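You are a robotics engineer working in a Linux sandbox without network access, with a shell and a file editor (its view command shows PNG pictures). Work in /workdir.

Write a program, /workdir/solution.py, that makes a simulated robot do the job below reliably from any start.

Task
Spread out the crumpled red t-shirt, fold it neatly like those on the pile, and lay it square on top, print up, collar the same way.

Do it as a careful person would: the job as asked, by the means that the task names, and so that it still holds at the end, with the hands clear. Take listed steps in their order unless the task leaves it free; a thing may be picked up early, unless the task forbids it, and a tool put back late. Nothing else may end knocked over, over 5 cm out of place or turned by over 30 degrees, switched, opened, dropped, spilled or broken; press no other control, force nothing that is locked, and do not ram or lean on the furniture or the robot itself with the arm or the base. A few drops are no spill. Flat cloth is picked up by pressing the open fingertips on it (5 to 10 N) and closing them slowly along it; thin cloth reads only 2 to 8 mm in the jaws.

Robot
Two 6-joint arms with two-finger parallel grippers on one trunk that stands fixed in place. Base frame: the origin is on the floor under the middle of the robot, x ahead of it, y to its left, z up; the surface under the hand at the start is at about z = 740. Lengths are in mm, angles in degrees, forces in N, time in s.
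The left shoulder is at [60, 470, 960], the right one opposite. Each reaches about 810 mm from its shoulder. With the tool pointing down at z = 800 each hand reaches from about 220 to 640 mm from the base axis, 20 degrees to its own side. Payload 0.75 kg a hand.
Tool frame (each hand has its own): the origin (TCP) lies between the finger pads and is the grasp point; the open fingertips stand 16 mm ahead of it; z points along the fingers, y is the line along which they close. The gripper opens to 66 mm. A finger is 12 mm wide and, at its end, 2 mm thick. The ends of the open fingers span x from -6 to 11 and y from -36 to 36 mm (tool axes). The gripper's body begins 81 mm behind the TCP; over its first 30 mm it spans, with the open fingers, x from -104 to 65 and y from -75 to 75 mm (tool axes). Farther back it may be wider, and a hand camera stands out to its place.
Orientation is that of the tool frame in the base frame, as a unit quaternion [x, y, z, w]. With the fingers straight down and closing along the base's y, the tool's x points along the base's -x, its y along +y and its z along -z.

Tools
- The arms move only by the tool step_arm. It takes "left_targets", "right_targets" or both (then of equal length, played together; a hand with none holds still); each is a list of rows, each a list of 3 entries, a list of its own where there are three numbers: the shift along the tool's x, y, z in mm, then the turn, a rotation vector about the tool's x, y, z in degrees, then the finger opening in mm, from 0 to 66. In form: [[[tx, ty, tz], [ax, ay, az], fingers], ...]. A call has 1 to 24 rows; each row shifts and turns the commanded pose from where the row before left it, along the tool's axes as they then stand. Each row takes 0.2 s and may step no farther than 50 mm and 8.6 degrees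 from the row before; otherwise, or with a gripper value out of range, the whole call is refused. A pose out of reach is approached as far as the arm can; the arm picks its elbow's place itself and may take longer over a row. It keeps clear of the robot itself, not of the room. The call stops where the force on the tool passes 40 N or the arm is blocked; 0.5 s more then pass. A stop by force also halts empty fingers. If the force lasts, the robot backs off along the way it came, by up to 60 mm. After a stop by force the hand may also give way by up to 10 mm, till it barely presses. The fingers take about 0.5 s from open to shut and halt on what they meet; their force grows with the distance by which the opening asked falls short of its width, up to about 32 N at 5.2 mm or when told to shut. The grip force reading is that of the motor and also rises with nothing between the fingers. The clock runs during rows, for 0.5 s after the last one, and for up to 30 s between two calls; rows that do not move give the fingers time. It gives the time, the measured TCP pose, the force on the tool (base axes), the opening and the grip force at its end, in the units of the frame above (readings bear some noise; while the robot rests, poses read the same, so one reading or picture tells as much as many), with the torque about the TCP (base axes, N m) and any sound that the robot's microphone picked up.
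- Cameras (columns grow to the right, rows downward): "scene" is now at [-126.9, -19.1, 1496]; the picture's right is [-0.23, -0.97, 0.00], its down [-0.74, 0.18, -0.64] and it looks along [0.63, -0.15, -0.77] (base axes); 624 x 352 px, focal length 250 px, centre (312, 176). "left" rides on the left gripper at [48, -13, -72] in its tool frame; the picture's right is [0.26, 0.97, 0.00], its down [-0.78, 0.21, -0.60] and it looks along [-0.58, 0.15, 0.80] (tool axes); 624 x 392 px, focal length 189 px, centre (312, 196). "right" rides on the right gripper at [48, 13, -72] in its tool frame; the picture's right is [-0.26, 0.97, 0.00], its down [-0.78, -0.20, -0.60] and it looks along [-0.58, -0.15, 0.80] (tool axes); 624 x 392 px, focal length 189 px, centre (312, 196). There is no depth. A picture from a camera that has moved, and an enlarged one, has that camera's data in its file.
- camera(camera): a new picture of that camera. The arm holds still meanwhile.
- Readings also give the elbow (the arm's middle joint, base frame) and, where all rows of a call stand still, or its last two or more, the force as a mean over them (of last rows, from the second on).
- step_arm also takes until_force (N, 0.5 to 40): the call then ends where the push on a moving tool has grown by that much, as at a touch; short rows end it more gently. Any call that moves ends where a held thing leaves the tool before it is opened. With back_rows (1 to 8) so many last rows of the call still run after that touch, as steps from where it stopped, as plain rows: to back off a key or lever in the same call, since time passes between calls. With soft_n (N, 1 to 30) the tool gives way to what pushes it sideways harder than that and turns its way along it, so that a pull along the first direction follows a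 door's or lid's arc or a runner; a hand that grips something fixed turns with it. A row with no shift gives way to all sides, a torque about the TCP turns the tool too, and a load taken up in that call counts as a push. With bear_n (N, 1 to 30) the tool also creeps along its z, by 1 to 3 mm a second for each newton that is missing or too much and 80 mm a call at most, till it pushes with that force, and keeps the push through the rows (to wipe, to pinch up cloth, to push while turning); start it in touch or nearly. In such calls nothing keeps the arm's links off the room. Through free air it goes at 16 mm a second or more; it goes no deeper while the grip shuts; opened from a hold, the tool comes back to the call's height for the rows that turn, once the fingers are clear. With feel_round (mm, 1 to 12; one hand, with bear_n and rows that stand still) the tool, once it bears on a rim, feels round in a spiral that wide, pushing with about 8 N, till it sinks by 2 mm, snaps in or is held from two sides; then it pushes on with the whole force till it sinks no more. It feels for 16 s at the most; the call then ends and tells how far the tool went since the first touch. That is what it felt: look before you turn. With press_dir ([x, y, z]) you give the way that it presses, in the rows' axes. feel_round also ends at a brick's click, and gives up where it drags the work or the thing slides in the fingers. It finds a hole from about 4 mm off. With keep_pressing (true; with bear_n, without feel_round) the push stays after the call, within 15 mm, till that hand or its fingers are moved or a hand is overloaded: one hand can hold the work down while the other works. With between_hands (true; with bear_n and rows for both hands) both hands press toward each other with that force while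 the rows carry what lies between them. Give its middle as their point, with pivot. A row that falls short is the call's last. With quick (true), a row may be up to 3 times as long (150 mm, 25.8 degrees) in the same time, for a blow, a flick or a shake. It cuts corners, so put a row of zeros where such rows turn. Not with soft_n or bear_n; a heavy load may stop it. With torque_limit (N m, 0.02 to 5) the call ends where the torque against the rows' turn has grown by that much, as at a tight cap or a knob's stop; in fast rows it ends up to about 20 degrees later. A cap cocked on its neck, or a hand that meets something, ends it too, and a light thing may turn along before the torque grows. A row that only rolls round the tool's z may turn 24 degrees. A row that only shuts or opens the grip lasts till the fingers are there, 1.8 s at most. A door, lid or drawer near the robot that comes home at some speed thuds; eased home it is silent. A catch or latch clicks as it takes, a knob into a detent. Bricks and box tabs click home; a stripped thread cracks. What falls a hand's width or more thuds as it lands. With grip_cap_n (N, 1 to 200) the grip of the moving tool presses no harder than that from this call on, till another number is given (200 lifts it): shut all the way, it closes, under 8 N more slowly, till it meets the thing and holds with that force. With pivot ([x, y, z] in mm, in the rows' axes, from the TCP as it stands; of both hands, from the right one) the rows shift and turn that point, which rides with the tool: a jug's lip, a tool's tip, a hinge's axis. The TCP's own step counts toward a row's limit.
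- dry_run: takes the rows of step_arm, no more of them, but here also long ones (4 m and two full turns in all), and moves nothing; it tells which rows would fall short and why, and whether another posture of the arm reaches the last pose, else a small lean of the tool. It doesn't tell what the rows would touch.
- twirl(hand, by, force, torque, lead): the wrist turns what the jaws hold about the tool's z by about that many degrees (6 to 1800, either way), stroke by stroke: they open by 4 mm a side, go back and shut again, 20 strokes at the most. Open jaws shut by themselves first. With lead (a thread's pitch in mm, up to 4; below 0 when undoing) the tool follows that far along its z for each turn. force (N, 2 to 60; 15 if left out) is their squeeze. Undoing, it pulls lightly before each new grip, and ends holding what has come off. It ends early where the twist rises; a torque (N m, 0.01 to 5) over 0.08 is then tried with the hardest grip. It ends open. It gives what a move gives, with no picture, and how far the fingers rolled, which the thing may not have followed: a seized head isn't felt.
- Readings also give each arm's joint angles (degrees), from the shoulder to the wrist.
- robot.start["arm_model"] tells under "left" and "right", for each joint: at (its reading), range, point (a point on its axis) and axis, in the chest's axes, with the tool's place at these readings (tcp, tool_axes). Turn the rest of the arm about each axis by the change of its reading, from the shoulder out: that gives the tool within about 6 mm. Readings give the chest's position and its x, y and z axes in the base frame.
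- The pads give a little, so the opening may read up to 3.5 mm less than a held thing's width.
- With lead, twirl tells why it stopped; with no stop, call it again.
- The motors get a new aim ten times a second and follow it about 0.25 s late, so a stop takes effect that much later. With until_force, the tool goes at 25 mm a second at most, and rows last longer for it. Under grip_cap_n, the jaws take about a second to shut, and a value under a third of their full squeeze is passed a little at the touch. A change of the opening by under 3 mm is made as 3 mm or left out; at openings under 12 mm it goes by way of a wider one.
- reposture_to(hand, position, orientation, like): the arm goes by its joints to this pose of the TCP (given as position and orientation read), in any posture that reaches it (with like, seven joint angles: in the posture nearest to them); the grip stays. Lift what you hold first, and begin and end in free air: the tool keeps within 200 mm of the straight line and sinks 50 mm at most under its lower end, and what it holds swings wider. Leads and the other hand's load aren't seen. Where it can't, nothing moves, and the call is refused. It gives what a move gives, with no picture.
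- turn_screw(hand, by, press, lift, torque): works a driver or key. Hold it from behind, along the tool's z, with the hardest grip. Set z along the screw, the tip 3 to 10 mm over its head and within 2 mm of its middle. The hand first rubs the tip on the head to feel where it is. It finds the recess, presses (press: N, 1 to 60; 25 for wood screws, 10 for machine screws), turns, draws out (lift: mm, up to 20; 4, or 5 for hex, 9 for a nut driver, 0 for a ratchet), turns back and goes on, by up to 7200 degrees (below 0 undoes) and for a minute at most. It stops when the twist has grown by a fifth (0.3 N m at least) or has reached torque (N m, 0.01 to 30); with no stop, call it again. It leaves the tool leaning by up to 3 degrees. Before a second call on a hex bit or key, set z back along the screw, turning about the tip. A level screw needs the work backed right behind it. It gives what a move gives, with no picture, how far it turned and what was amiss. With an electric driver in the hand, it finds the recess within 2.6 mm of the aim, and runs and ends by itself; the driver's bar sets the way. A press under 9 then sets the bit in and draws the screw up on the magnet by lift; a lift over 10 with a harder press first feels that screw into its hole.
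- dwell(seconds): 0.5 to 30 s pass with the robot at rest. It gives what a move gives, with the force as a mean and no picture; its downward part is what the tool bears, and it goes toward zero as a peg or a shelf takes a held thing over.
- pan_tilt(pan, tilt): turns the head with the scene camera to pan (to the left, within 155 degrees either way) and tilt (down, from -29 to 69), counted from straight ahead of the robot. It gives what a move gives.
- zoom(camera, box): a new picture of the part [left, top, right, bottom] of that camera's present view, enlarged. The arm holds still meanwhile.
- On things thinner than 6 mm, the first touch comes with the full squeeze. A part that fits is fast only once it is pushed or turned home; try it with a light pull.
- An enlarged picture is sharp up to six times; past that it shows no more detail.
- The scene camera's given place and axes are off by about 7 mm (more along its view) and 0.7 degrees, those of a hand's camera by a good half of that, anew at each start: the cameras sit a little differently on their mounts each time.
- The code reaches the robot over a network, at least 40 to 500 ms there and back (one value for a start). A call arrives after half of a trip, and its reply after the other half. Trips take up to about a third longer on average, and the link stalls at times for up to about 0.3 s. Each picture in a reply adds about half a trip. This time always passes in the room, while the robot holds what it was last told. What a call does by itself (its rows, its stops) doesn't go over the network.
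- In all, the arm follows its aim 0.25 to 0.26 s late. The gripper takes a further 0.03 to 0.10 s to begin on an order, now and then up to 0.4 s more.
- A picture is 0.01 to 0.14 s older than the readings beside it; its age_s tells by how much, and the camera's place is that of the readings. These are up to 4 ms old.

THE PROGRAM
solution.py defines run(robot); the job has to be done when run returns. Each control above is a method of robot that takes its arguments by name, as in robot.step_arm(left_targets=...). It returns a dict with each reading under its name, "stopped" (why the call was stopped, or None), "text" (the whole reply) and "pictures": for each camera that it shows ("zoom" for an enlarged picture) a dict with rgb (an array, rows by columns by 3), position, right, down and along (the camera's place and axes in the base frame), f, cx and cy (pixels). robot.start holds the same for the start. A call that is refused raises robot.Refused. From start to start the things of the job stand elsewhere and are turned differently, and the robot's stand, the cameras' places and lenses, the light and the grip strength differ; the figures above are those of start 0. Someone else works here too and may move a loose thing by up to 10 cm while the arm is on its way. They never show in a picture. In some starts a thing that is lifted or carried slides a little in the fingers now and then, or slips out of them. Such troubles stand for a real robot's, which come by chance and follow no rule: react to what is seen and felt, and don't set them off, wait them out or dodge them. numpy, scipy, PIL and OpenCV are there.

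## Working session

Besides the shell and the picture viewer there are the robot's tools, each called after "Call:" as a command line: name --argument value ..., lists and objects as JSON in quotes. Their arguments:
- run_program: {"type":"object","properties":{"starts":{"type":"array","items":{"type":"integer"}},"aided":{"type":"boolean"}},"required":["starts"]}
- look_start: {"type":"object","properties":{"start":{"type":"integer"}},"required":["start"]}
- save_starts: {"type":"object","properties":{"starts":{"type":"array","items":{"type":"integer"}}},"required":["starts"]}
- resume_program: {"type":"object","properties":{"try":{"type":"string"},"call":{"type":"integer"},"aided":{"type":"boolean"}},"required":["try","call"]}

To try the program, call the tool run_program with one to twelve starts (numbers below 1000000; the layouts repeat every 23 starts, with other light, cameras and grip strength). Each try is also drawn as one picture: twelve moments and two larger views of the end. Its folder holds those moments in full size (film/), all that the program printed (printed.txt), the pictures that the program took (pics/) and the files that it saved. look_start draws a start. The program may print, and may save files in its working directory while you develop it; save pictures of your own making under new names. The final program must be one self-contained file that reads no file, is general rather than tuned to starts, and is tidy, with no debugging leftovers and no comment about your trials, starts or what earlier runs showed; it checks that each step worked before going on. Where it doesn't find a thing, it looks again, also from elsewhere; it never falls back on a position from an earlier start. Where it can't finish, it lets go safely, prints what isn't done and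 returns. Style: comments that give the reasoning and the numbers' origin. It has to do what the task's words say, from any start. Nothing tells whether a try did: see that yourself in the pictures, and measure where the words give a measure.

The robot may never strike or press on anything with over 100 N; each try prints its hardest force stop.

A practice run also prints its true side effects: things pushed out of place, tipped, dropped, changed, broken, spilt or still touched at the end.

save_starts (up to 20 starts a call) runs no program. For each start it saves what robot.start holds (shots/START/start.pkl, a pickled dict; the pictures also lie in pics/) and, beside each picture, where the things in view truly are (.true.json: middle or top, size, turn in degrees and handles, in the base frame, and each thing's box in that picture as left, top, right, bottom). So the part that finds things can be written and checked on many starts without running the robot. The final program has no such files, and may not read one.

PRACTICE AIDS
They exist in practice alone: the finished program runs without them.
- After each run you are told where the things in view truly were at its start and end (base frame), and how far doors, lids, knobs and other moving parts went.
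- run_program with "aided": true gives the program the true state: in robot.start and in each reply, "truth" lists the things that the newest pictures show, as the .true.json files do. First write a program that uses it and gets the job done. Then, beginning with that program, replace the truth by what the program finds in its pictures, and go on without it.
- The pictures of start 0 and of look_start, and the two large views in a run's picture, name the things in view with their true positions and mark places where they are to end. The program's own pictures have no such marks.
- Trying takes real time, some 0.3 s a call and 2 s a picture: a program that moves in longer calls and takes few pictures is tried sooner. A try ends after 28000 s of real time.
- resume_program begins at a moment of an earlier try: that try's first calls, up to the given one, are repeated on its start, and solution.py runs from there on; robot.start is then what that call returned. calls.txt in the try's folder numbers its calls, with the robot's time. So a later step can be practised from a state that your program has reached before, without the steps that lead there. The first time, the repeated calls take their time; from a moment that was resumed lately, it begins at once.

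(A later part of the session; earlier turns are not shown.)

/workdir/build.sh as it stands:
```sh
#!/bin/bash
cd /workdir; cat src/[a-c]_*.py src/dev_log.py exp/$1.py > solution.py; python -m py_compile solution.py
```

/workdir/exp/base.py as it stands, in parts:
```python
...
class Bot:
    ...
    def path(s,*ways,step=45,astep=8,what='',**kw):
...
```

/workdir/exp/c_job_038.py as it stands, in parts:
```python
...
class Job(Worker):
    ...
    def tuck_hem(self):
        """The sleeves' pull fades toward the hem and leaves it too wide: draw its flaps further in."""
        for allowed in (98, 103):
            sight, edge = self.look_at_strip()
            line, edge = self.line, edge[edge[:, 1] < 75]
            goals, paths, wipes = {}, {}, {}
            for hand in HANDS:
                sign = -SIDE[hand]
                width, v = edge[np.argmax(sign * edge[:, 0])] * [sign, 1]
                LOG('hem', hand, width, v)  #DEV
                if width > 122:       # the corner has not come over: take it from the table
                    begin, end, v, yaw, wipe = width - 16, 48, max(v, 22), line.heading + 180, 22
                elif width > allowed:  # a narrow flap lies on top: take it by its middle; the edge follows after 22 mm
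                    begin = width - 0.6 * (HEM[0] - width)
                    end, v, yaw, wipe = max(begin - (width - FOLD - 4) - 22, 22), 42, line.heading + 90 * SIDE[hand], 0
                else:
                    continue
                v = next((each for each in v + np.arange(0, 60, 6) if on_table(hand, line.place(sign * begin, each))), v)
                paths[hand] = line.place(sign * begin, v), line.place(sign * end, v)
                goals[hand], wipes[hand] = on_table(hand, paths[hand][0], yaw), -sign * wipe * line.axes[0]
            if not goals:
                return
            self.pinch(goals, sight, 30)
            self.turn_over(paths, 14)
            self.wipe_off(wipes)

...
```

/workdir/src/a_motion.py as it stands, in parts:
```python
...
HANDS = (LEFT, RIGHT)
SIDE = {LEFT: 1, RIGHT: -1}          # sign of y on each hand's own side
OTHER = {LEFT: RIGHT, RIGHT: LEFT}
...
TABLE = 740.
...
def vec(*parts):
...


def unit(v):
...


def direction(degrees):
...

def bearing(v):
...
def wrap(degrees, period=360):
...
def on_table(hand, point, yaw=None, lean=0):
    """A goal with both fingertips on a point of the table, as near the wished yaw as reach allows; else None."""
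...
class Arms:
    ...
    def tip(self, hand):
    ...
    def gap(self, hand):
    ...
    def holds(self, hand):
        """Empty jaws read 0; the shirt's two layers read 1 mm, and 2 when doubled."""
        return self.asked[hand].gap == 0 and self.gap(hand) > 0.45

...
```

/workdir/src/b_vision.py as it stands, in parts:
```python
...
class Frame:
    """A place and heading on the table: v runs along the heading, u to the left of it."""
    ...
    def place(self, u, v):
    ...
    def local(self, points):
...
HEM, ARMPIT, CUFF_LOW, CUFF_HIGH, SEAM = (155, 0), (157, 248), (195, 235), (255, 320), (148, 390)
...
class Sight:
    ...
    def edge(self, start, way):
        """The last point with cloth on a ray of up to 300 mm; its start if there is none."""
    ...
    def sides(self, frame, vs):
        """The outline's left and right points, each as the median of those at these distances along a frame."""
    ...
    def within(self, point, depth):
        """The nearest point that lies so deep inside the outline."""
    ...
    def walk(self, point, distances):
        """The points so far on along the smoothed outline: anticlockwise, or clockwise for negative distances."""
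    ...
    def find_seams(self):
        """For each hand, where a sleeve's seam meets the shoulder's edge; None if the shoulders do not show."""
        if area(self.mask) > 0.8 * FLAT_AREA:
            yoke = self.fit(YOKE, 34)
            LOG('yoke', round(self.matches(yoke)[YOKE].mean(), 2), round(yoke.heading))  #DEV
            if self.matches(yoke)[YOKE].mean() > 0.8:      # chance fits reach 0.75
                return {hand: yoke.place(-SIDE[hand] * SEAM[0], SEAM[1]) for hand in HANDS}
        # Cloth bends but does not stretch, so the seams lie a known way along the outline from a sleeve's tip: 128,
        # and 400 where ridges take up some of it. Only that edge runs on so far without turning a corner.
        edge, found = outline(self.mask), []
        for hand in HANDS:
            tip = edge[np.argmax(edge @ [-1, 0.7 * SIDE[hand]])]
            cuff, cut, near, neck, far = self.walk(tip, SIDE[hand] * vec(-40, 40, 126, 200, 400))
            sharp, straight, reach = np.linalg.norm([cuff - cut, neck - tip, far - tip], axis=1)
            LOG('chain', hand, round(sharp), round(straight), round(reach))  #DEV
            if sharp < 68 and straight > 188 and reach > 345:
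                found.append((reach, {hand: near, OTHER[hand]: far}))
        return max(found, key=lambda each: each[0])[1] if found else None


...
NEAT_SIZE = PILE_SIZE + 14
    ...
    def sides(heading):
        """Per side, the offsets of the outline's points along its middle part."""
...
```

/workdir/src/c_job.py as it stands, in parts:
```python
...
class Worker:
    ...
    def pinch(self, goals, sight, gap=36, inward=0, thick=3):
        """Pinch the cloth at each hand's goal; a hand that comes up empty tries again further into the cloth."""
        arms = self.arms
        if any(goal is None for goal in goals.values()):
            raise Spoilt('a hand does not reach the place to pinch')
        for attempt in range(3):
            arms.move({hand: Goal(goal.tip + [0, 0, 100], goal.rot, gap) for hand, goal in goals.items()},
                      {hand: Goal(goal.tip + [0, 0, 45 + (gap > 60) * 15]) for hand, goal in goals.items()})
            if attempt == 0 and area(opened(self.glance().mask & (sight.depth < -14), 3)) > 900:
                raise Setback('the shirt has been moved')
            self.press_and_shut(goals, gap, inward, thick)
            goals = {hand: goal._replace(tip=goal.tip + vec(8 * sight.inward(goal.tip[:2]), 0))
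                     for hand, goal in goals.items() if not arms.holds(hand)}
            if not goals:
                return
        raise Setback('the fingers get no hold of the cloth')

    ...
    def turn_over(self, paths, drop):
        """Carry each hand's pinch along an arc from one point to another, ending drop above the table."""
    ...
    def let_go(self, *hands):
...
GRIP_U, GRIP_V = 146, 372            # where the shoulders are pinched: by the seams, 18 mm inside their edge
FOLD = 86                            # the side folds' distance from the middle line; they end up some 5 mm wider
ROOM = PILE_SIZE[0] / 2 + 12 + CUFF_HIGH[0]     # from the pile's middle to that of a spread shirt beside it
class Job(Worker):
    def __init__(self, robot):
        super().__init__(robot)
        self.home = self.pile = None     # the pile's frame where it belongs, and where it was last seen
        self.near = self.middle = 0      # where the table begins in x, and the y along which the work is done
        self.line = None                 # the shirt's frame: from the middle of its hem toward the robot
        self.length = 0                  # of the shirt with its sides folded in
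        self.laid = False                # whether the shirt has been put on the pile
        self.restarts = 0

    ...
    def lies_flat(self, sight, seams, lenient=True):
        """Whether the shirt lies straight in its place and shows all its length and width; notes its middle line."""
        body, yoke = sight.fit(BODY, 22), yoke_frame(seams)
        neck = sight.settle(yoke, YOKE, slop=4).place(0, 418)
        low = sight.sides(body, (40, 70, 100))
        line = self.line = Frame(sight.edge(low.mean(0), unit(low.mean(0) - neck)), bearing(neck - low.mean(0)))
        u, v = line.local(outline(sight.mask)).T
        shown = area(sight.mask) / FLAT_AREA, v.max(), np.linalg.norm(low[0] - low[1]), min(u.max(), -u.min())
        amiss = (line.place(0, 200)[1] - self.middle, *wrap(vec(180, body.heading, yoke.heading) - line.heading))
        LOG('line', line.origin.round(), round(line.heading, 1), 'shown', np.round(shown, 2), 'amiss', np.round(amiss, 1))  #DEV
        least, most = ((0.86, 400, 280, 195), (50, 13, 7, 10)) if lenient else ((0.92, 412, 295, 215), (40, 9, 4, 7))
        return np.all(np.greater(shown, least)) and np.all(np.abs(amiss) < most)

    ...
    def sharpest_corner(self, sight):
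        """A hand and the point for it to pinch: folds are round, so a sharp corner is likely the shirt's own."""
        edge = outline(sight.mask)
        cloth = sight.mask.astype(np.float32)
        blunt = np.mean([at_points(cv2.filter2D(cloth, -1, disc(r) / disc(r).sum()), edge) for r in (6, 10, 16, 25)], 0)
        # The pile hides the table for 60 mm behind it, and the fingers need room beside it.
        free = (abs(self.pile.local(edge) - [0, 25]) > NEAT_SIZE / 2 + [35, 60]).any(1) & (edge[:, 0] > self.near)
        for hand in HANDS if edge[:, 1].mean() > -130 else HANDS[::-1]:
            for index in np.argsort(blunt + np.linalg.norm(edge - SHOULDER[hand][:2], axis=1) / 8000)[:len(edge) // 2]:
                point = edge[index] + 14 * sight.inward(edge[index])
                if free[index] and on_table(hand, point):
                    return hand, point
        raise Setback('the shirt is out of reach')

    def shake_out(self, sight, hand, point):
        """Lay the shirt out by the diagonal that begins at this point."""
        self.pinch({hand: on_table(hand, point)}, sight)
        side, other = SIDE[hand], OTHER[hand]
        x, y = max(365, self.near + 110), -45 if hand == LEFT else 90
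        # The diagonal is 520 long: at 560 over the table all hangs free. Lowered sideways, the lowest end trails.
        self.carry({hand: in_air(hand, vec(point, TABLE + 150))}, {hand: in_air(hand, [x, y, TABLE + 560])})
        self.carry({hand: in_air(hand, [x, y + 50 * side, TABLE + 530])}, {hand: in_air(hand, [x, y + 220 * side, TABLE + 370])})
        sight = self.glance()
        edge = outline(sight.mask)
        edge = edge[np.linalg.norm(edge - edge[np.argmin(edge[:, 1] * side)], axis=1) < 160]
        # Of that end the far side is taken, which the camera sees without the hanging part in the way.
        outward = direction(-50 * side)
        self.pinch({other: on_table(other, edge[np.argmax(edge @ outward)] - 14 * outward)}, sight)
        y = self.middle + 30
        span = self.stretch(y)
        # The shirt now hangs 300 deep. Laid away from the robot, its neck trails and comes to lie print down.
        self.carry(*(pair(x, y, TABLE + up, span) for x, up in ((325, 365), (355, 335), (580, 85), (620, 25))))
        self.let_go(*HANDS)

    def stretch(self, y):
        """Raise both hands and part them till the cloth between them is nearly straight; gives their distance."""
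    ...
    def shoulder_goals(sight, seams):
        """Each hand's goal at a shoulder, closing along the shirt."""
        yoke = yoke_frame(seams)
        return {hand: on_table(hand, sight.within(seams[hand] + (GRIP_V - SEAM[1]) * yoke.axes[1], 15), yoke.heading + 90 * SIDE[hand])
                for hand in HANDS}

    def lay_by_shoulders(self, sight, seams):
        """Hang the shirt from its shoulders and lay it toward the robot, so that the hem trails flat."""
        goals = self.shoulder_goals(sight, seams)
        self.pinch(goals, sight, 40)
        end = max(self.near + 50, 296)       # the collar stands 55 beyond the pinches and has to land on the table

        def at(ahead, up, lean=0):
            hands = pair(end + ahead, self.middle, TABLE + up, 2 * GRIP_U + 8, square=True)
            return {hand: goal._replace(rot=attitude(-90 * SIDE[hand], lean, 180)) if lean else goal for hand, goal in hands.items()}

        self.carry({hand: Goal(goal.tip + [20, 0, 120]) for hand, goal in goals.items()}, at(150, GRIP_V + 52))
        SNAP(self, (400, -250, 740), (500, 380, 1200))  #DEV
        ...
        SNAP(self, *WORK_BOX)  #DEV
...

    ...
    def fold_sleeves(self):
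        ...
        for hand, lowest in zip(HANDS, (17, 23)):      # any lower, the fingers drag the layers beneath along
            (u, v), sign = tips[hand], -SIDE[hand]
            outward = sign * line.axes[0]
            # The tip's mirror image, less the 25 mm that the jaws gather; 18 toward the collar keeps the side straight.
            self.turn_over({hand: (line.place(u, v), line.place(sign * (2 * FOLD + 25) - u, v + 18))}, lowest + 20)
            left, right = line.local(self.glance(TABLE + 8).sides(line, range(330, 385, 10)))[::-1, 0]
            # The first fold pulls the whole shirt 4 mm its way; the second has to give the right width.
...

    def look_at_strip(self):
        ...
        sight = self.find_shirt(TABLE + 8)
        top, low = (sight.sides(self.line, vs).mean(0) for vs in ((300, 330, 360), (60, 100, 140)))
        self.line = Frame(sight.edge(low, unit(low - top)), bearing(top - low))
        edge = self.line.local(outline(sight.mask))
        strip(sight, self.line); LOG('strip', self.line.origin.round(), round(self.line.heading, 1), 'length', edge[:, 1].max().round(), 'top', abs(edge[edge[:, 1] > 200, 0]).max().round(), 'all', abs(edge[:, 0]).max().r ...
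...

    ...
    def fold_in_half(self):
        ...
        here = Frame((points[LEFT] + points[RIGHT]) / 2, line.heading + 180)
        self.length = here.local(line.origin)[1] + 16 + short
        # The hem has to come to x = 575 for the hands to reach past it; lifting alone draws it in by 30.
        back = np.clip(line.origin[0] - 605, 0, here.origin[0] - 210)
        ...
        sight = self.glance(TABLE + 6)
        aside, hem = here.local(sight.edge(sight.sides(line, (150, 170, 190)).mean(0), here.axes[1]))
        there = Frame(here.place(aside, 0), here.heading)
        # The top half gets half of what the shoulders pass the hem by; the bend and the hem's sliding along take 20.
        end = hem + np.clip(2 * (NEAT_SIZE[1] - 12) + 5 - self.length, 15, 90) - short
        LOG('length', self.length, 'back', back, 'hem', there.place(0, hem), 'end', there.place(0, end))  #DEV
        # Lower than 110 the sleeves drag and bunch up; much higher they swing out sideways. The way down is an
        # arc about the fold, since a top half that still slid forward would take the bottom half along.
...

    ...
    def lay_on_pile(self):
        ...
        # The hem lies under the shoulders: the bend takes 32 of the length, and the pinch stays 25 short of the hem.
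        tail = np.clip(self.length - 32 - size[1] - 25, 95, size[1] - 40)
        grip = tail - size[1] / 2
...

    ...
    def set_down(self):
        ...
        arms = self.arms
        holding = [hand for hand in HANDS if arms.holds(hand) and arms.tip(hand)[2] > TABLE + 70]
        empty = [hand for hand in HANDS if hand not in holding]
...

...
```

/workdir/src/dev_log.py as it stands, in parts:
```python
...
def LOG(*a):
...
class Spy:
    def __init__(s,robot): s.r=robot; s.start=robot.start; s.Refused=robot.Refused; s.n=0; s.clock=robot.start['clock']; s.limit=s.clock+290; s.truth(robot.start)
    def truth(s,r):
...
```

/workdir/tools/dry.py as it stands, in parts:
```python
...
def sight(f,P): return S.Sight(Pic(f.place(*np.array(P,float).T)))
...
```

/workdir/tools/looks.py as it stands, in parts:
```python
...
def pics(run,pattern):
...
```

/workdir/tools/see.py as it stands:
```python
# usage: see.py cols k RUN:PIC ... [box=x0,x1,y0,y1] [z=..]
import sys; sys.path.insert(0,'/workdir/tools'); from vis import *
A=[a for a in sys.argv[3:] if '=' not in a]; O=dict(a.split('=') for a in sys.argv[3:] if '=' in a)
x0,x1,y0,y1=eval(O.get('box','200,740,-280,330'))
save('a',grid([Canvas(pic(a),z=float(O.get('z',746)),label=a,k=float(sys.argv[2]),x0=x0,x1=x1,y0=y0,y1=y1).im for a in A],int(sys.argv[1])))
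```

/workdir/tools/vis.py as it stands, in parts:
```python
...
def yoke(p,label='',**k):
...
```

View /workdir/view/a.png

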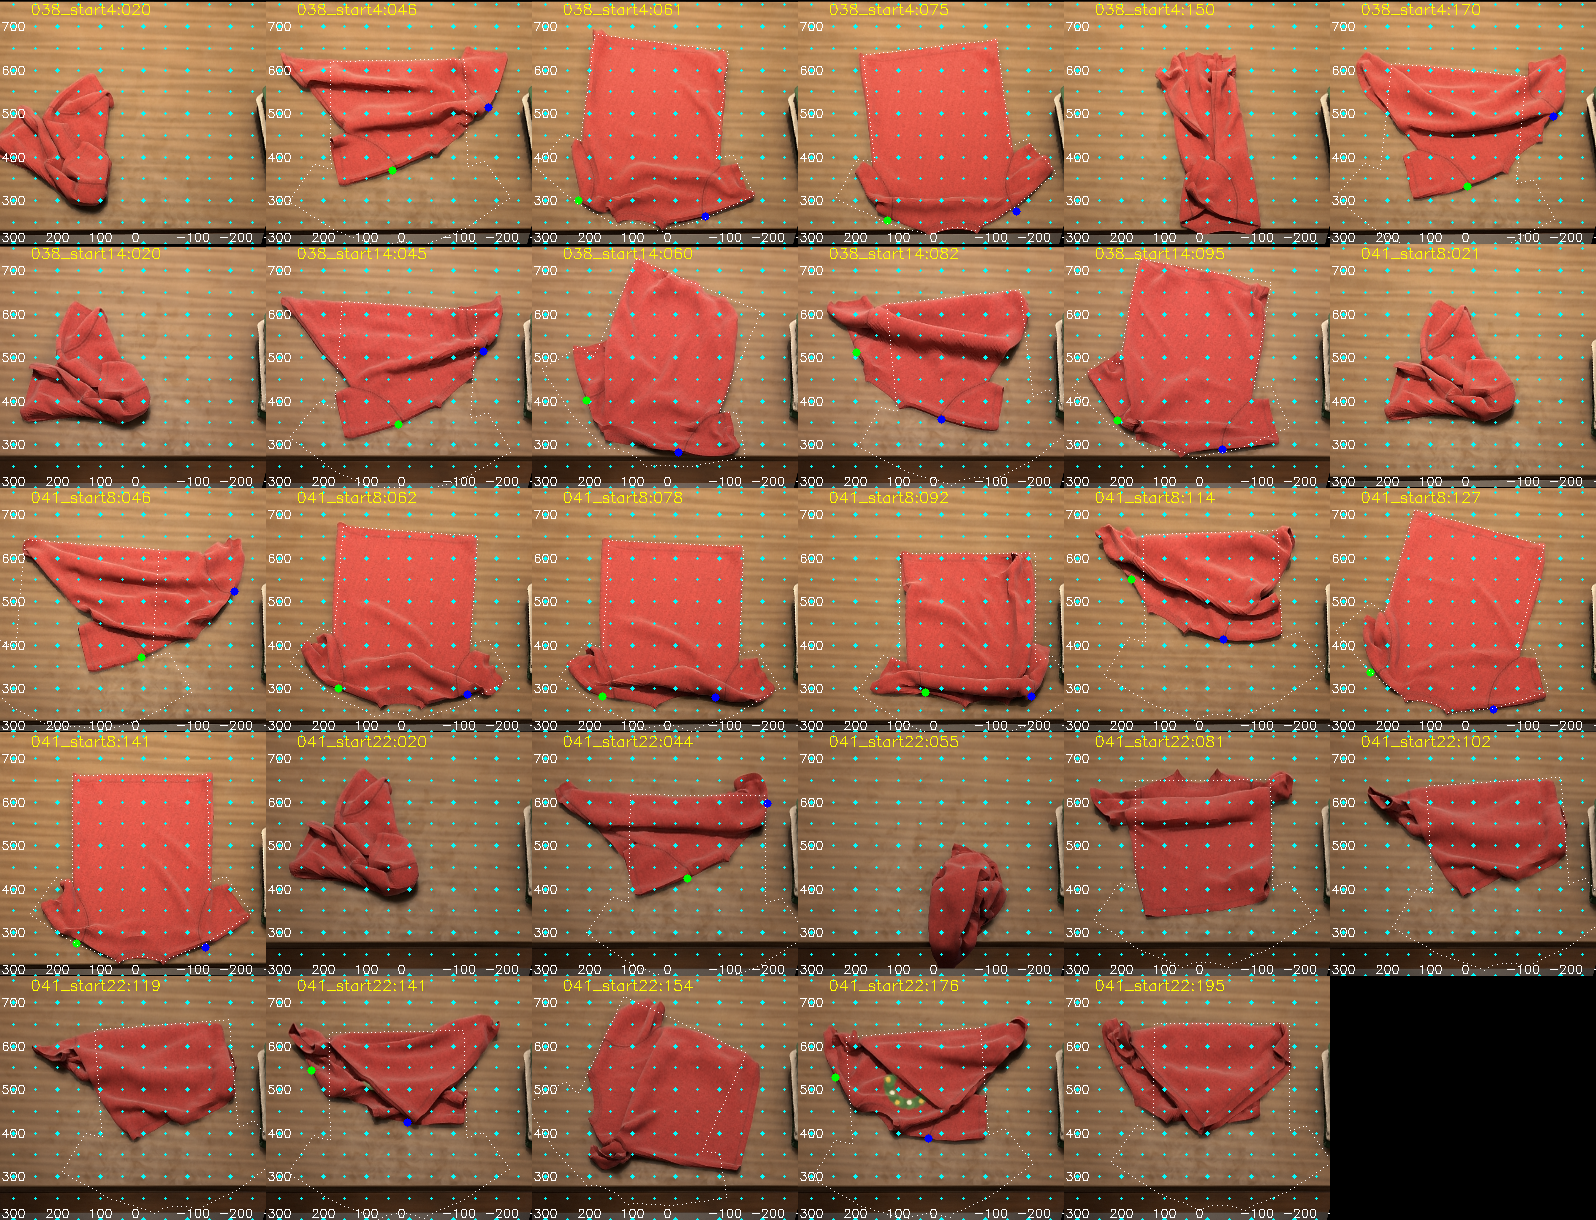

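```bash
cd /workdir && python - <<'EOF'
p='src/b_vision.py'; s=open(p).read()
s=s.replace('''            cuff, cut, near, neck, far = self.walk(tip, SIDE[hand] * vec(-40, 40, 126, 200, 400))
            sharp, straight, reach = np.linalg.norm([cuff - cut, neck - tip, far - tip], axis=1)
''','''            cuff, cut, near, neck, *beyond = self.walk(tip, SIDE[hand] * vec(-40, 40, 126, 200, range(400, 330, -10)))
            sharp, straight, reach = np.linalg.norm([cuff - cut, neck - tip, beyond[0] - tip], axis=1)
''')
s=s.replace('''                found.append((reach, {hand: near, OTHER[hand]: far}))
''','''                far = next((point for point in beyond if point[0] < edge[:, 0].max() - 105), beyond[-1])    # short of the other sleeve
                found.append((reach, {hand: near, OTHER[hand]: far}))
''')
open(p,'w').write(s)

p='src/a_motion.py'; s=open(p).read()
s=s.replace('''        """Empty jaws read 0; the shirt's two layers read 1 mm, and 2 when doubled."""
        return self.asked[hand].gap == 0 and self.gap(hand) > 0.45''','''        """Empty jaws read 0; the shirt's two layers read 1 mm, and 2 when doubled."""
        return self.asked[hand].gap == 0 and self.gap(hand) > 0.15''')
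open(p,'w').write(s)

p='src/c_job.py'; s=open(p).read()
def rep(a,b):
    global s
    assert a in s, a
    s=s.replace(a,b)
# pinch: a thin hold is not good enough to begin with
rep("for hand, goal in goals.items() if not arms.holds(hand)}","for hand, goal in goals.items() if arms.gap(hand) < 0.45}")
rep("holding = [hand for hand in HANDS if arms.holds(hand) and arms.tip(hand)[2] > TABLE + 70]",
    "holding = [hand for hand in HANDS if arms.asked[hand].gap == 0 and arms.tip(hand)[2] > TABLE + 70]")
rep("((0.86, 400, 280, 195), (50, 13, 7, 10)) if lenient else ((0.92, 412, 295, 215), (40, 9, 4, 7))",
    "((0.86, 395, 280, 190), (50, 13, 7, 10)) if lenient else ((0.9, 400, 295, 210), (40, 9, 5, 8))")
rep("sight.within(seams[hand] + (GRIP_V - SEAM[1]) * yoke.axes[1], 15)","sight.within(seams[hand] + (GRIP_V - SEAM[1]) * yoke.axes[1], 15)")
rep("self.pinch(goals, sight, 40)\n        end = max","self.pinch(goals, sight, 34)\n        end = max")
rep('''            (u, v), sign = tips[hand], -SIDE[hand]
            outward = sign * line.axes[0]
            # The tip's mirror image, less the 25 mm that the jaws gather; 18 toward the collar keeps the side straight.
            self.turn_over({hand: (line.place(u, v), line.place(sign * (2 * FOLD + 25) - u, v + 18))}, lowest + 20)
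''','''            sign = -SIDE[hand]
            outward = sign * line.axes[0]
            # A sleeve that has merely swung about its seam is folded as if it lay straight.
            u, v = tips[hand] * [sign, 1]
            if v > 280:
                u, v = SEAM + unit(vec(CUFF_HIGH) - SEAM) * min(np.hypot(u - SEAM[0], v - SEAM[1]), 116) - [10, 9]
            # The tip's mirror image, less the 25 mm that the jaws gather; 12 toward the collar keeps the side straight.
            self.turn_over({hand: (line.place(*tips[hand]), line.place(sign * (2 * FOLD + 25 - u), v + 12))}, lowest + 20)
''')
rep('''        top, low = (sight.sides(self.line, vs).mean(0) for vs in ((300, 330, 360), (60, 100, 140)))
        self.line = Frame(sight.edge(low, unit(low - top)), bearing(top - low))
''','''        # The shoulders show where the middle is; the flared hem does not, so the heading is that of the flat shirt.
        top = sight.sides(self.line, (300, 330, 360)).mean(0)
        low = (self.line.origin + sight.sides(self.line, (60, 100, 140)).mean(0) - 100 * self.line.axes[1]) / 2
''')
open(p,'w').write(s)
EOF
grep -n "def look_at_strip" -A14 src/c_job.py; python tools/see.py 4 1.1 $(for n in $(python - <<'EOF'
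import sys; sys.path.insert(0,'/workdir/tools'); from looks import *
print(' '.join(n for n,l in pics('041_start8','^fold at|^strip')))
EOF
); do echo 041_start8:$n; done) 041_start8:141 box=220,700,-200,220
```

```text
425:    def look_at_strip(self):
426-        """The shirt with its sides folded in, and its outline in the frame of its middle line."""
427-        sight = self.find_shirt(TABLE + 8)
428-        # The shoulders show where the middle is; the flared hem does not, so the heading is that of the flat shirt.
429-        top = sight.sides(self.line, (300, 330, 360)).mean(0)
430-        low = (self.line.origin + sight.sides(self.line, (60, 100, 140)).mean(0) - 100 * self.line.axes[1]) / 2
431-        edge = self.line.local(outline(sight.mask))
432-        strip(sight, self.line); LOG('strip', self.line.origin.round(), round(self.line.heading, 1), 'length', edge[:, 1].max().round(), 'top', abs(edge[edge[:, 1] > 200, 0]).max().round(), 'all', abs(edge[:, 0]).max().round())  #DEV
433-        if edge[:, 1].max() < 360 or abs(edge[edge[:, 1] > 200, 0]).max() > 125:
434-            raise Spoilt('the sides are not folded in')
435-        return sight, edge
436-
437-    def tuck_hem(self):
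438-        """The sleeves' pull fades toward the hem and leaves it too wide: bring its flaps further in.
439-
```

View /workdir/view/a.png

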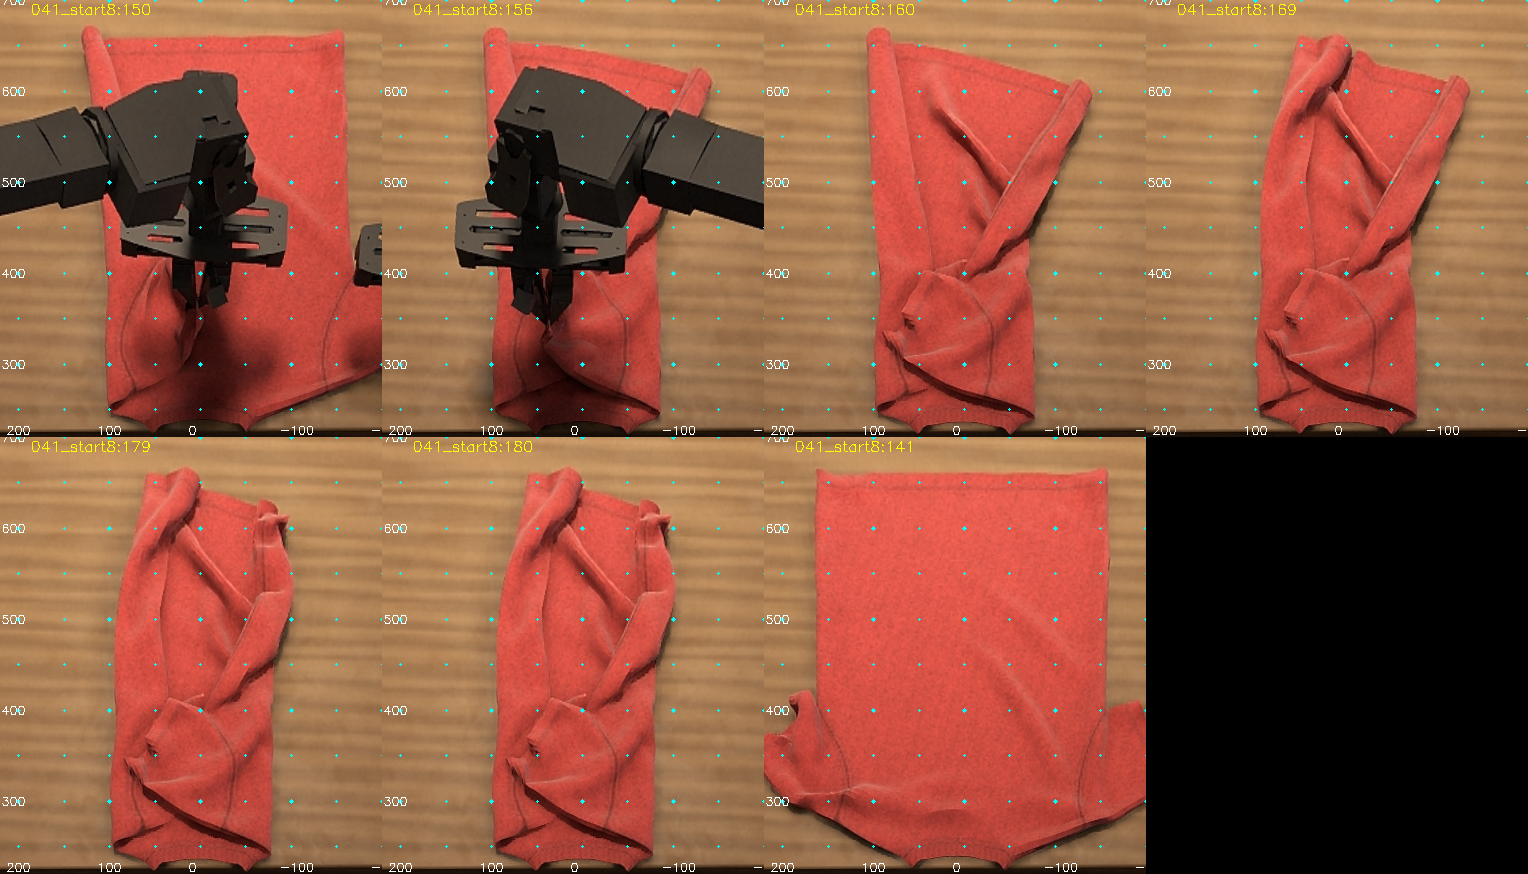

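```bash
cd /workdir && python - <<'EOF'
p='src/c_job.py'; s=open(p).read()
def rep(a,b):
    global s
    assert a in s, a
    s=s.replace(a,b)
rep('''        # The shoulders show where the middle is; the flared hem does not, so the heading is that of the flat shirt.
        top = sight.sides(self.line, (300, 330, 360)).mean(0)
        low = (self.line.origin + sight.sides(self.line, (60, 100, 140)).mean(0) - 100 * self.line.axes[1]) / 2
''','''        top, low = (sight.sides(self.line, vs).mean(0) for vs in ((300, 330, 360), (100, 140, 180)))
        # A hem that flares unevenly feigns a turn of up to 4 degrees.
        turn = wrap(bearing(top - low) - self.line.heading)
        heading = self.line.heading + turn - np.clip(turn, -4, 4)
        self.line = Frame(sight.edge(top - 230 * direction(heading), -direction(heading)), heading)
''')
rep('''        self.length = here.local(line.origin)[1] + 16 + short
''','')
rep('''        aside, hem = here.local(sight.edge(sight.sides(line, (150, 170, 190)).mean(0), here.axes[1]))
        there = Frame(here.place(aside, 0), here.heading)
        # The top half gets half of what the shoulders pass the hem by; the bend and the hem's sliding along take 20.
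        end = hem + np.clip(2 * (NEAT_SIZE[1] - 12) + 5 - self.length, 15, 90) - short
        LOG('length', self.length, 'back', back, 'hem', there.place(0, hem), 'end', there.place(0, end))  #DEV
''','''        there = Frame(here.place(here.local(sight.sides(line, (150, 170, 190)).mean(0))[0], 0), here.heading)
        hem = np.mean([there.local(sight.edge(there.place(u, here.local(line.origin)[1] - 170), here.axes[1]))[1] for u in (-55, 0, 55)])
        # The top half gets half of what the shoulders pass the hem by; the bend and the hem's sliding along take 20.
        end = hem + 2 * (NEAT_SIZE[1] - 10) + 5 - LENGTH - short
        LOG('length', 'back', back, 'hem', there.place(0, hem), 'end', there.place(0, end))  #DEV
''')
rep("np.clip(self.length - 32 - size[1] - 25, 95, size[1] - 40)","np.clip(LENGTH - 32 - size[1] - 25, 95, size[1] - 40)")
rep("        self.length = 0                  # of the shirt with its sides folded in\n","")
rep("FOLD = 86 ","LENGTH = 415                         # from the hem to the shoulders, where these are folded\nFOLD = 86 ")
rep('''        free = (abs(self.pile.local(edge) - [0, 25]) > NEAT_SIZE / 2 + [35, 60]).any(1) & (edge[:, 0] > self.near)
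''','''        free = (abs(self.pile.local(edge) - [0, 25]) > NEAT_SIZE / 2 + [35, 60]).any(1) & (edge[:, 0] > self.near)
        for spot in self.gathered:
            free &= np.linalg.norm(edge - spot, axis=1) > 80
''')
rep('''        self.pinch({hand: on_table(hand, point)}, sight)
        side, other''','''        self.gathered.append(point)
        self.pinch({hand: on_table(hand, point)}, sight)
        self.gathered.clear()
        side, other''')
rep('''        self.let_go(*HANDS)

    def stretch''','''        self.gathered += [self.arms.tip(each)[:2] for each in HANDS]
        self.let_go(*HANDS)

    def stretch''')
rep('''        self.laid = False ''','''        self.gathered = []               # where the fingers have left the cloth in a bunch, which only looks like a corner
        self.laid = False ''')
rep('''        self.pinch(goals, sight, 34)
''','''        self.pinch(goals, sight, 34)
        self.gathered.clear()
''')
open(p,'w').write(s)
EOF
sed -i 's/s.limit=s.clock+290/s.limit=s.clock+280/' src/dev_log.py; ./build.sh full && python tools/kin.py 2>&1 | tail -30
```

```text
88 t= real=0 zoom zoom<search
pile at [ 349. -222.] 12
89 t=148.2 real=0 step_arm move_pile<lay_on_pile | r [376, -348, 772] F[0, 0, 0] gap 66.0/0
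90 t=151.5 real=0 step_arm move_pile<lay_on_pile | r [349, -266, 765] F[0, 0, 0] gap 66.0/0
91 t=155.6 real=0 step_arm move_pile<lay_on_pile | r [300, -470, 980] F[0, 0, 0] gap 40.0/0
92 t= real=0 zoom zoom<search
pile at [ 349. -222.] 12
93 t= real=0 zoom zoom<search
packet [572.  41.] 6.2 [180. 218.] out 3.8876639244167137 print 3688.0
demand the packet is not neat True
tail 139.63597711045685 grip [601.99359664  44.68140231] span 121.6619952252378
94 t=159.1 real=0 step_arm pinch<lay_on_pile | l [595, 113, 800] F[0, 0, 0] gap 66.0/0 | r [609, -24, 800] F[0, 0, 0] gap 66.0/0
95 t= real=0 zoom zoom<glance
96 t=160.2 real=0 step_arm press_and_shut<pinch | l [595, 113, 755] F[0, 0, 0] gap 66.0/0 | r [609, -24, 752] F[0, 0, 0] gap 66.0/0
97 t=161.1 real=0 step_arm press_and_shut<pinch | l [595, 113, 744] F[0, 0, 8] gap 66.0/0 | r [609, -24, 740] F[0, 0, 8] gap 66.0/0
98 t=162.4 real=0 step_arm press_and_shut<pinch | l [595, 105, 733] F[0, 0, 8] gap 2.3/30 | r [609, -16, 731] F[0, 0, 8] gap 2.3/30
99 t=165.3 real=0 step_arm carry<lay_on_pile | l [506, 92, 982] F[0, 0, 0] gap 2.3/30 | r [519, -23, 982] F[0, 0, 0] gap 2.3/30
100 t= real=0 zoom zoom<lay_on_pile
pile at [ 349. -222.] 12
101 t=168.8 real=0 step_arm carry<steer | l [229, -189, 982] F[0, 0, 0] gap 2.3/30 | r [252, -300, 982] F[0, 0, 0] gap 2.3/30
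102 t=169.9 real=0 step_arm carry<steer | l [236, -187, 942] F[0, 0, 0] gap 2.3/30 | r [259, -299, 942] F[0, 0, 0] gap 2.3/30
103 t=171.2 real=0 step_arm carry<steer | l [300, -172, 900] F[0, 0, 0] gap 2.3/30 | r [324, -287, 900] F[0, 0, 0] gap 2.3/30
104 t=172.5 real=0 step_arm carry<steer | l [353, -159, 852] F[0, 0, 0] gap 2.3/30 | r [378, -278, 852] F[0, 0, 0] gap 2.3/30
105 t=173.6 real=0 step_arm carry<steer | l [361, -157, 816] F[0, 0, 0] gap 2.3/30 | r [386, -276, 816] F[0, 0, 0] gap 2.3/30
at [array([61., 24., 14.]), array([-61.,  24.,  14.])] end 24.453965665685274
106 t=175.3 real=0 step_arm wipe_off<lay_on_pile | l [354, -125, 856] F[0, 0, 0] gap 24.0/0 | r [393, -308, 856] F[0, 0, 0] gap 24.0/0
107 t=179.2 real=0 step_arm step_aside<wipe_off | l [300, 470, 980] F[0, 0, 0] gap 40.0/0 | r [300, -470, 980] F[0, 0, 0] gap 40.0/0
108 t= real=0 zoom zoom<search
on pile [ 5. 13.] 5.0 [193. 207.] out 4.389475885152336
```

Call:
run_program --starts '[3,12]' --aided true

```text
start 3: the program ran to its end; ended at 283 s after 157 calls; force stops 0; side effects: holiday tee is still touched; picture: runs/042_start3/film.png
truly, at the start (base frame, mm): small red t-shirt middle [413.0, 23.0, 753.0], its own corners (two of the hem, then the upper outer ends) [[463.0, 155.0, 757.0], [337.0, 20.0, 741.0], [591.0, 46.0, 744.0], [441.0, -17.0, 756.0]], the middle of its top edge [440.0, -5.0, 750.0], 35% lying open; folded green t-shirt middle [370.0, -331.0, 792.0], turned -90.0 degrees; folded cream t-shirt middle [378.0, -325.0, 771.0], turned -89.0 degrees; folded green t-shirt middle [370.0, -333.0, 750.0], turned -91.0 degrees
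truly, at the end (base frame, mm): small red t-shirt middle [456.0, -22.0, 1024.0], its own corners (two of the hem, then the upper outer ends) [[476.0, 80.0, 774.0], [397.0, -154.0, 872.0], [491.0, -205.0, 1121.0], [417.0, 203.0, 1066.0]], the middle of its top edge [424.0, -23.0, 1141.0], 17% lying open; folded green t-shirt middle [371.0, -349.0, 792.0], turned -88.0 degrees
spread_out: a hand does not reach the place to pinch
dev time limit

start 12: the program ran to its end; ended at 282 s after 157 calls; force stops 3, the hardest at 55 N; side effects: tee pile was pushed out of place; picture: runs/042_start12/film.png
truly, at the start (base frame, mm): small red t-shirt middle [362.0, 142.0, 753.0], its own corners (two of the hem, then the upper outer ends) [[393.0, 280.0, 757.0], [287.0, 129.0, 741.0], [535.0, 189.0, 744.0], [394.0, 106.0, 756.0]], the middle of its top edge [392.0, 117.0, 750.0], 34% lying open; folded green t-shirt middle [420.0, -281.0, 792.0], turned -90.0 degrees; folded cream t-shirt middle [428.0, -275.0, 771.0], turned -89.0 degrees; folded green t-shirt middle [420.0, -283.0, 750.0], turned -91.0 degrees; low laundry basket middle [690.0, 570.0, 777.0], turned -87.0 degrees
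truly, at the end (base frame, mm): small red t-shirt middle [530.0, -2.0, 753.0], its own corners (two of the hem, then the upper outer ends) [[562.0, 67.0, 747.0], [573.0, -41.0, 748.0], [558.0, 26.0, 745.0], [578.0, -26.0, 753.0]], the middle of its top edge [664.0, 14.0, 742.0], 32% lying open; folded green t-shirt middle [427.0, -351.0, 750.0], turned -88.0 degrees; folded green t-shirt middle [425.0, -352.0, 792.0], turned -87.0 degrees; folded cream t-shirt middle [432.0, -344.0, 771.0], turned -86.0 degrees
fold_in_half: a move ended early: stopped in row 3 (right hand): the force on the tool passed its limit at 55 N (the readings are from after the stop); the commanded pose is now the measured one
dev time limit
```

```bash
cd /workdir; grep -v "truth\|^[0-9]* t=\|chain" runs/042_start3/log.txt | cut -c1-200; echo; grep -v "truth\|^[0-9]* t=\|chain" runs/042_start12/log.txt | cut -c1-200; python tools/looks.py 042_start3 5 '^spread|^strip|^packet|^length'; cp view/a.png view/b.png;  python tools/looks.py 042_start12 5 '^spread|^strip|^packet|^length'
```

```text
calibrated 4 [0.72 0.53 0.58] {'left': array([8., 2., 0.]), 'right': array([-9., -1.,  0.])}
pile at [ 357. -328.] 2
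pile [ 356.78229235 -327.58379522] 2.0 near 222.0
pile at [ 357. -328.] 2
pile at [ 358. -345.] 4
spread None area 0.34 print 0.0
span 401.9862206450664 sag 70.1728890847071 slack 32.6660242538841
span 431.3856424735621 sag 54.13677211586173 slack 18.117061589839448
spread {'left': array([407., -10.]), 'right': array([ 570., -181.])} area 0.53 print 0.0
line [621. 176.] -116.0 shown [  0.53 355.13 400.   189.39] amiss [-13.3 -64.  -63.9 -20.4]
yoke 0.83 164
spread {'left': array([333., 229.]), 'right': array([252., -56.])} area 0.95 print 0.0
line [666.   8.] 167.8 shown [  0.95 426.39 295.59 165.03] amiss [40.6 12.2 16.8 -3.7]
yoke 0.57 -153
spread {'left': array([272.,  46.]), 'right': array([ 344., -195.])} area 0.9 print 0.0
line [655.  47.] -164.4 shown [  0.9  414.55 311.   226.88] amiss [-16.  -15.6   2.1   1. ]
yoke 0.89 -166
spread {'left': array([240.,  74.]), 'right': array([ 312., -213.])} area 0.97 print 0.0
line [641.  39.] -163.7 shown [  0.97 420.79 319.   167.81] amiss [-27.  -16.3 -14.1  -2.1]
span 386.44612947163904 sag 61.4690736663556 slack 26.07312622549045
span 409.91194307458045 sag 53.068856169344144 slack 18.321356038883895
spread None area 0.45 print 172.0
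SETBACK spread_out a hand does not reach the place to pinch
pile at [ 358. -345.] 4
spread None area 0.26 print 0.0
span 386.19162754072653 sag 89.00869918490116 slack 54.705474109069435
span 435.426554238889 sag 63.85060932697843 slack 24.968009088943194
spread None area 0.75 print 560.0
span 432.6086709029838 sag 75.7651898976801 slack 35.384490333952655
span 464.4547122035412 sag 70.48978761972103 slack 28.5284228472254
spread {'left': array([401.,  22.]), 'right': array([ 546., -152.])} area 0.54 print 0.0
line [619.  97.] -133.0 shown [  0.54 255.78 384.   212.59] amiss [-58.6 -47.  -42.9  -7.1]

calibrated 4 [-0.37 -1.12 -0.3 ] {'left': array([ 7., -6.,  0.]), 'right': array([-7.,  6.,  0.])}
pile at [ 426. -287.] 0
pile [ 425.51903077 -286.88638464] 0.5 near 244.0
pile at [ 425. -287.] 0
pile at [ 430. -359.] 4
spread None area 0.36 print 0.0
span 427.3618730871383 sag 52.18218075429536 slack 16.990940058075747
span 442.65371913940646 sag 49.505099429860365 slack 14.76401538325137
spread {'left': array([347.,  28.]), 'right': array([ 492., -180.])} area 0.73 print 0.0
line [624.  62.] -141.5 shown [  0.73 282.84 437.   247.13] amiss [-62.1 -38.5 -37.9  -3.7]
yoke 0.7 -178
spread None area 0.97 print 0.0
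span 423.72354248782665 sag 60.910438630521185 slack 23.349070244429175
span 444.7377057078129 sag 47.58667422577855 slack 13.577990111520517
spread {'left': array([367.,  28.]), 'right': array([ 516., -178.])} area 0.67 print 0.0
line [633. 102.] -134.4 shown [  0.67 303.37 457.   231.7 ] amiss [-41.3 -45.6 -46.9  -9.8]
yoke 0.96 -178
spread {'left': array([275., 135.]), 'right': array([ 284., -161.])} area 0.96 print 0.0
line [655.  17.] -175.5 shown [  0.96 424.5  317.   236.25] amiss [ 1.6 -4.5 -4.  -2.6]
yoke 0.96 -178
line [655.  17.] -175.5 shown [  0.96 424.43 317.   236.42] amiss [ 1.7 -4.5 -4.  -2.7]
fold at -95.50000000000006 215.99999999999994 more 27.000000000000114
fold at -73.78426759929957 112.49999999999994 more 28.568535198599022
   widths [(20, -94, 80), (75, -94, 138), (130, -93, 115), (185, -92, 85), (240, -86, 82), (295, -85, 78), (350, -88, 88), (405, -56, 76)]
strip [645.   4.] -175.5 length 420.0 top 92.0 all 145.0
hem left 95.6591593088513 47.42024400656163
hem right 145.0136032305759 48.20851530533714
   widths [(20, -90, 111), (75, -91, 112), (130, -90, 99), (185, -90, 85), (240, -85, 85), (295, -83, 80), (350, -85, 90), (405, -56, 81)]
strip [647.   7.] -175.5 length 422.0 top 90.0 all 115.0
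hem left 91.36829723028116 73.63390667083557
hem right 115.16707382038054 23.602511477762096
   widths [(20, -95, 92), (75, -96, 97), (130, -95, 97), (185, -93, 92), (240, -88, 88), (295, -83, 83), (350, -88, 88), (405, -66, 79)]
strip [651.   4.] -175.5 length 426.0 top 92.0 all 98.0
   widths [(20, -95, 91), (75, -97, 97), (130, -95, 96), (185, -93, 92), (240, -88, 88), (295, -84, 82), (350, -88, 87), (405, -66, 79)]
strip [651.   4.] -175.5 length 426.0 top 92.0 all 97.0
demand the sides are not folded in neatly True
    !! stopped in row 3 (right hand): the force on the tool passed its limit at 55 N (the readings are from after the stop); the commanded pose is now the measured one ['stopped in row 3 (right hand):
SETBACK fold_in_half a move ended early: stopped in row 3 (right hand): the force on the tool passed its limit at 55 N (the readings are from after the stop); the commanded pose is now the measured on
   widths [(20, -99, 89), (75, -98, 94), (130, -95, 94), (185, -94, 92), (240, -89, 88), (295, -86, 85), (350, -95, 91), (405, -63, 77)]
strip [645.   1.] -175.5 length 421.0 top 95.0 all 100.0
demand the sides are not folded in neatly True
length back 39.97646877666671 hem [594.66277964  -0.72433264] end [622.57735176   1.46122525]
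packet [555.  -4.] 12.0 [193. 245.] out 6.07810703220477 print 3524.0
demand the packet is not neat True
pile at [ 430. -359.] 4
    !! stopped in row 9 (right hand): the force on the tool passed its limit at 40 N (the readings are from after the stop); the commanded pose is now the measured one ['stopped in row 9 (right hand):
pile at [ 430. -359.] 4
    !! stopped in row 9 (right hand): the force on the tool passed its limit at 40 N (the readings are from after the stop); the commanded pose is now the measured one ['stopped in row 9 (right hand):
```

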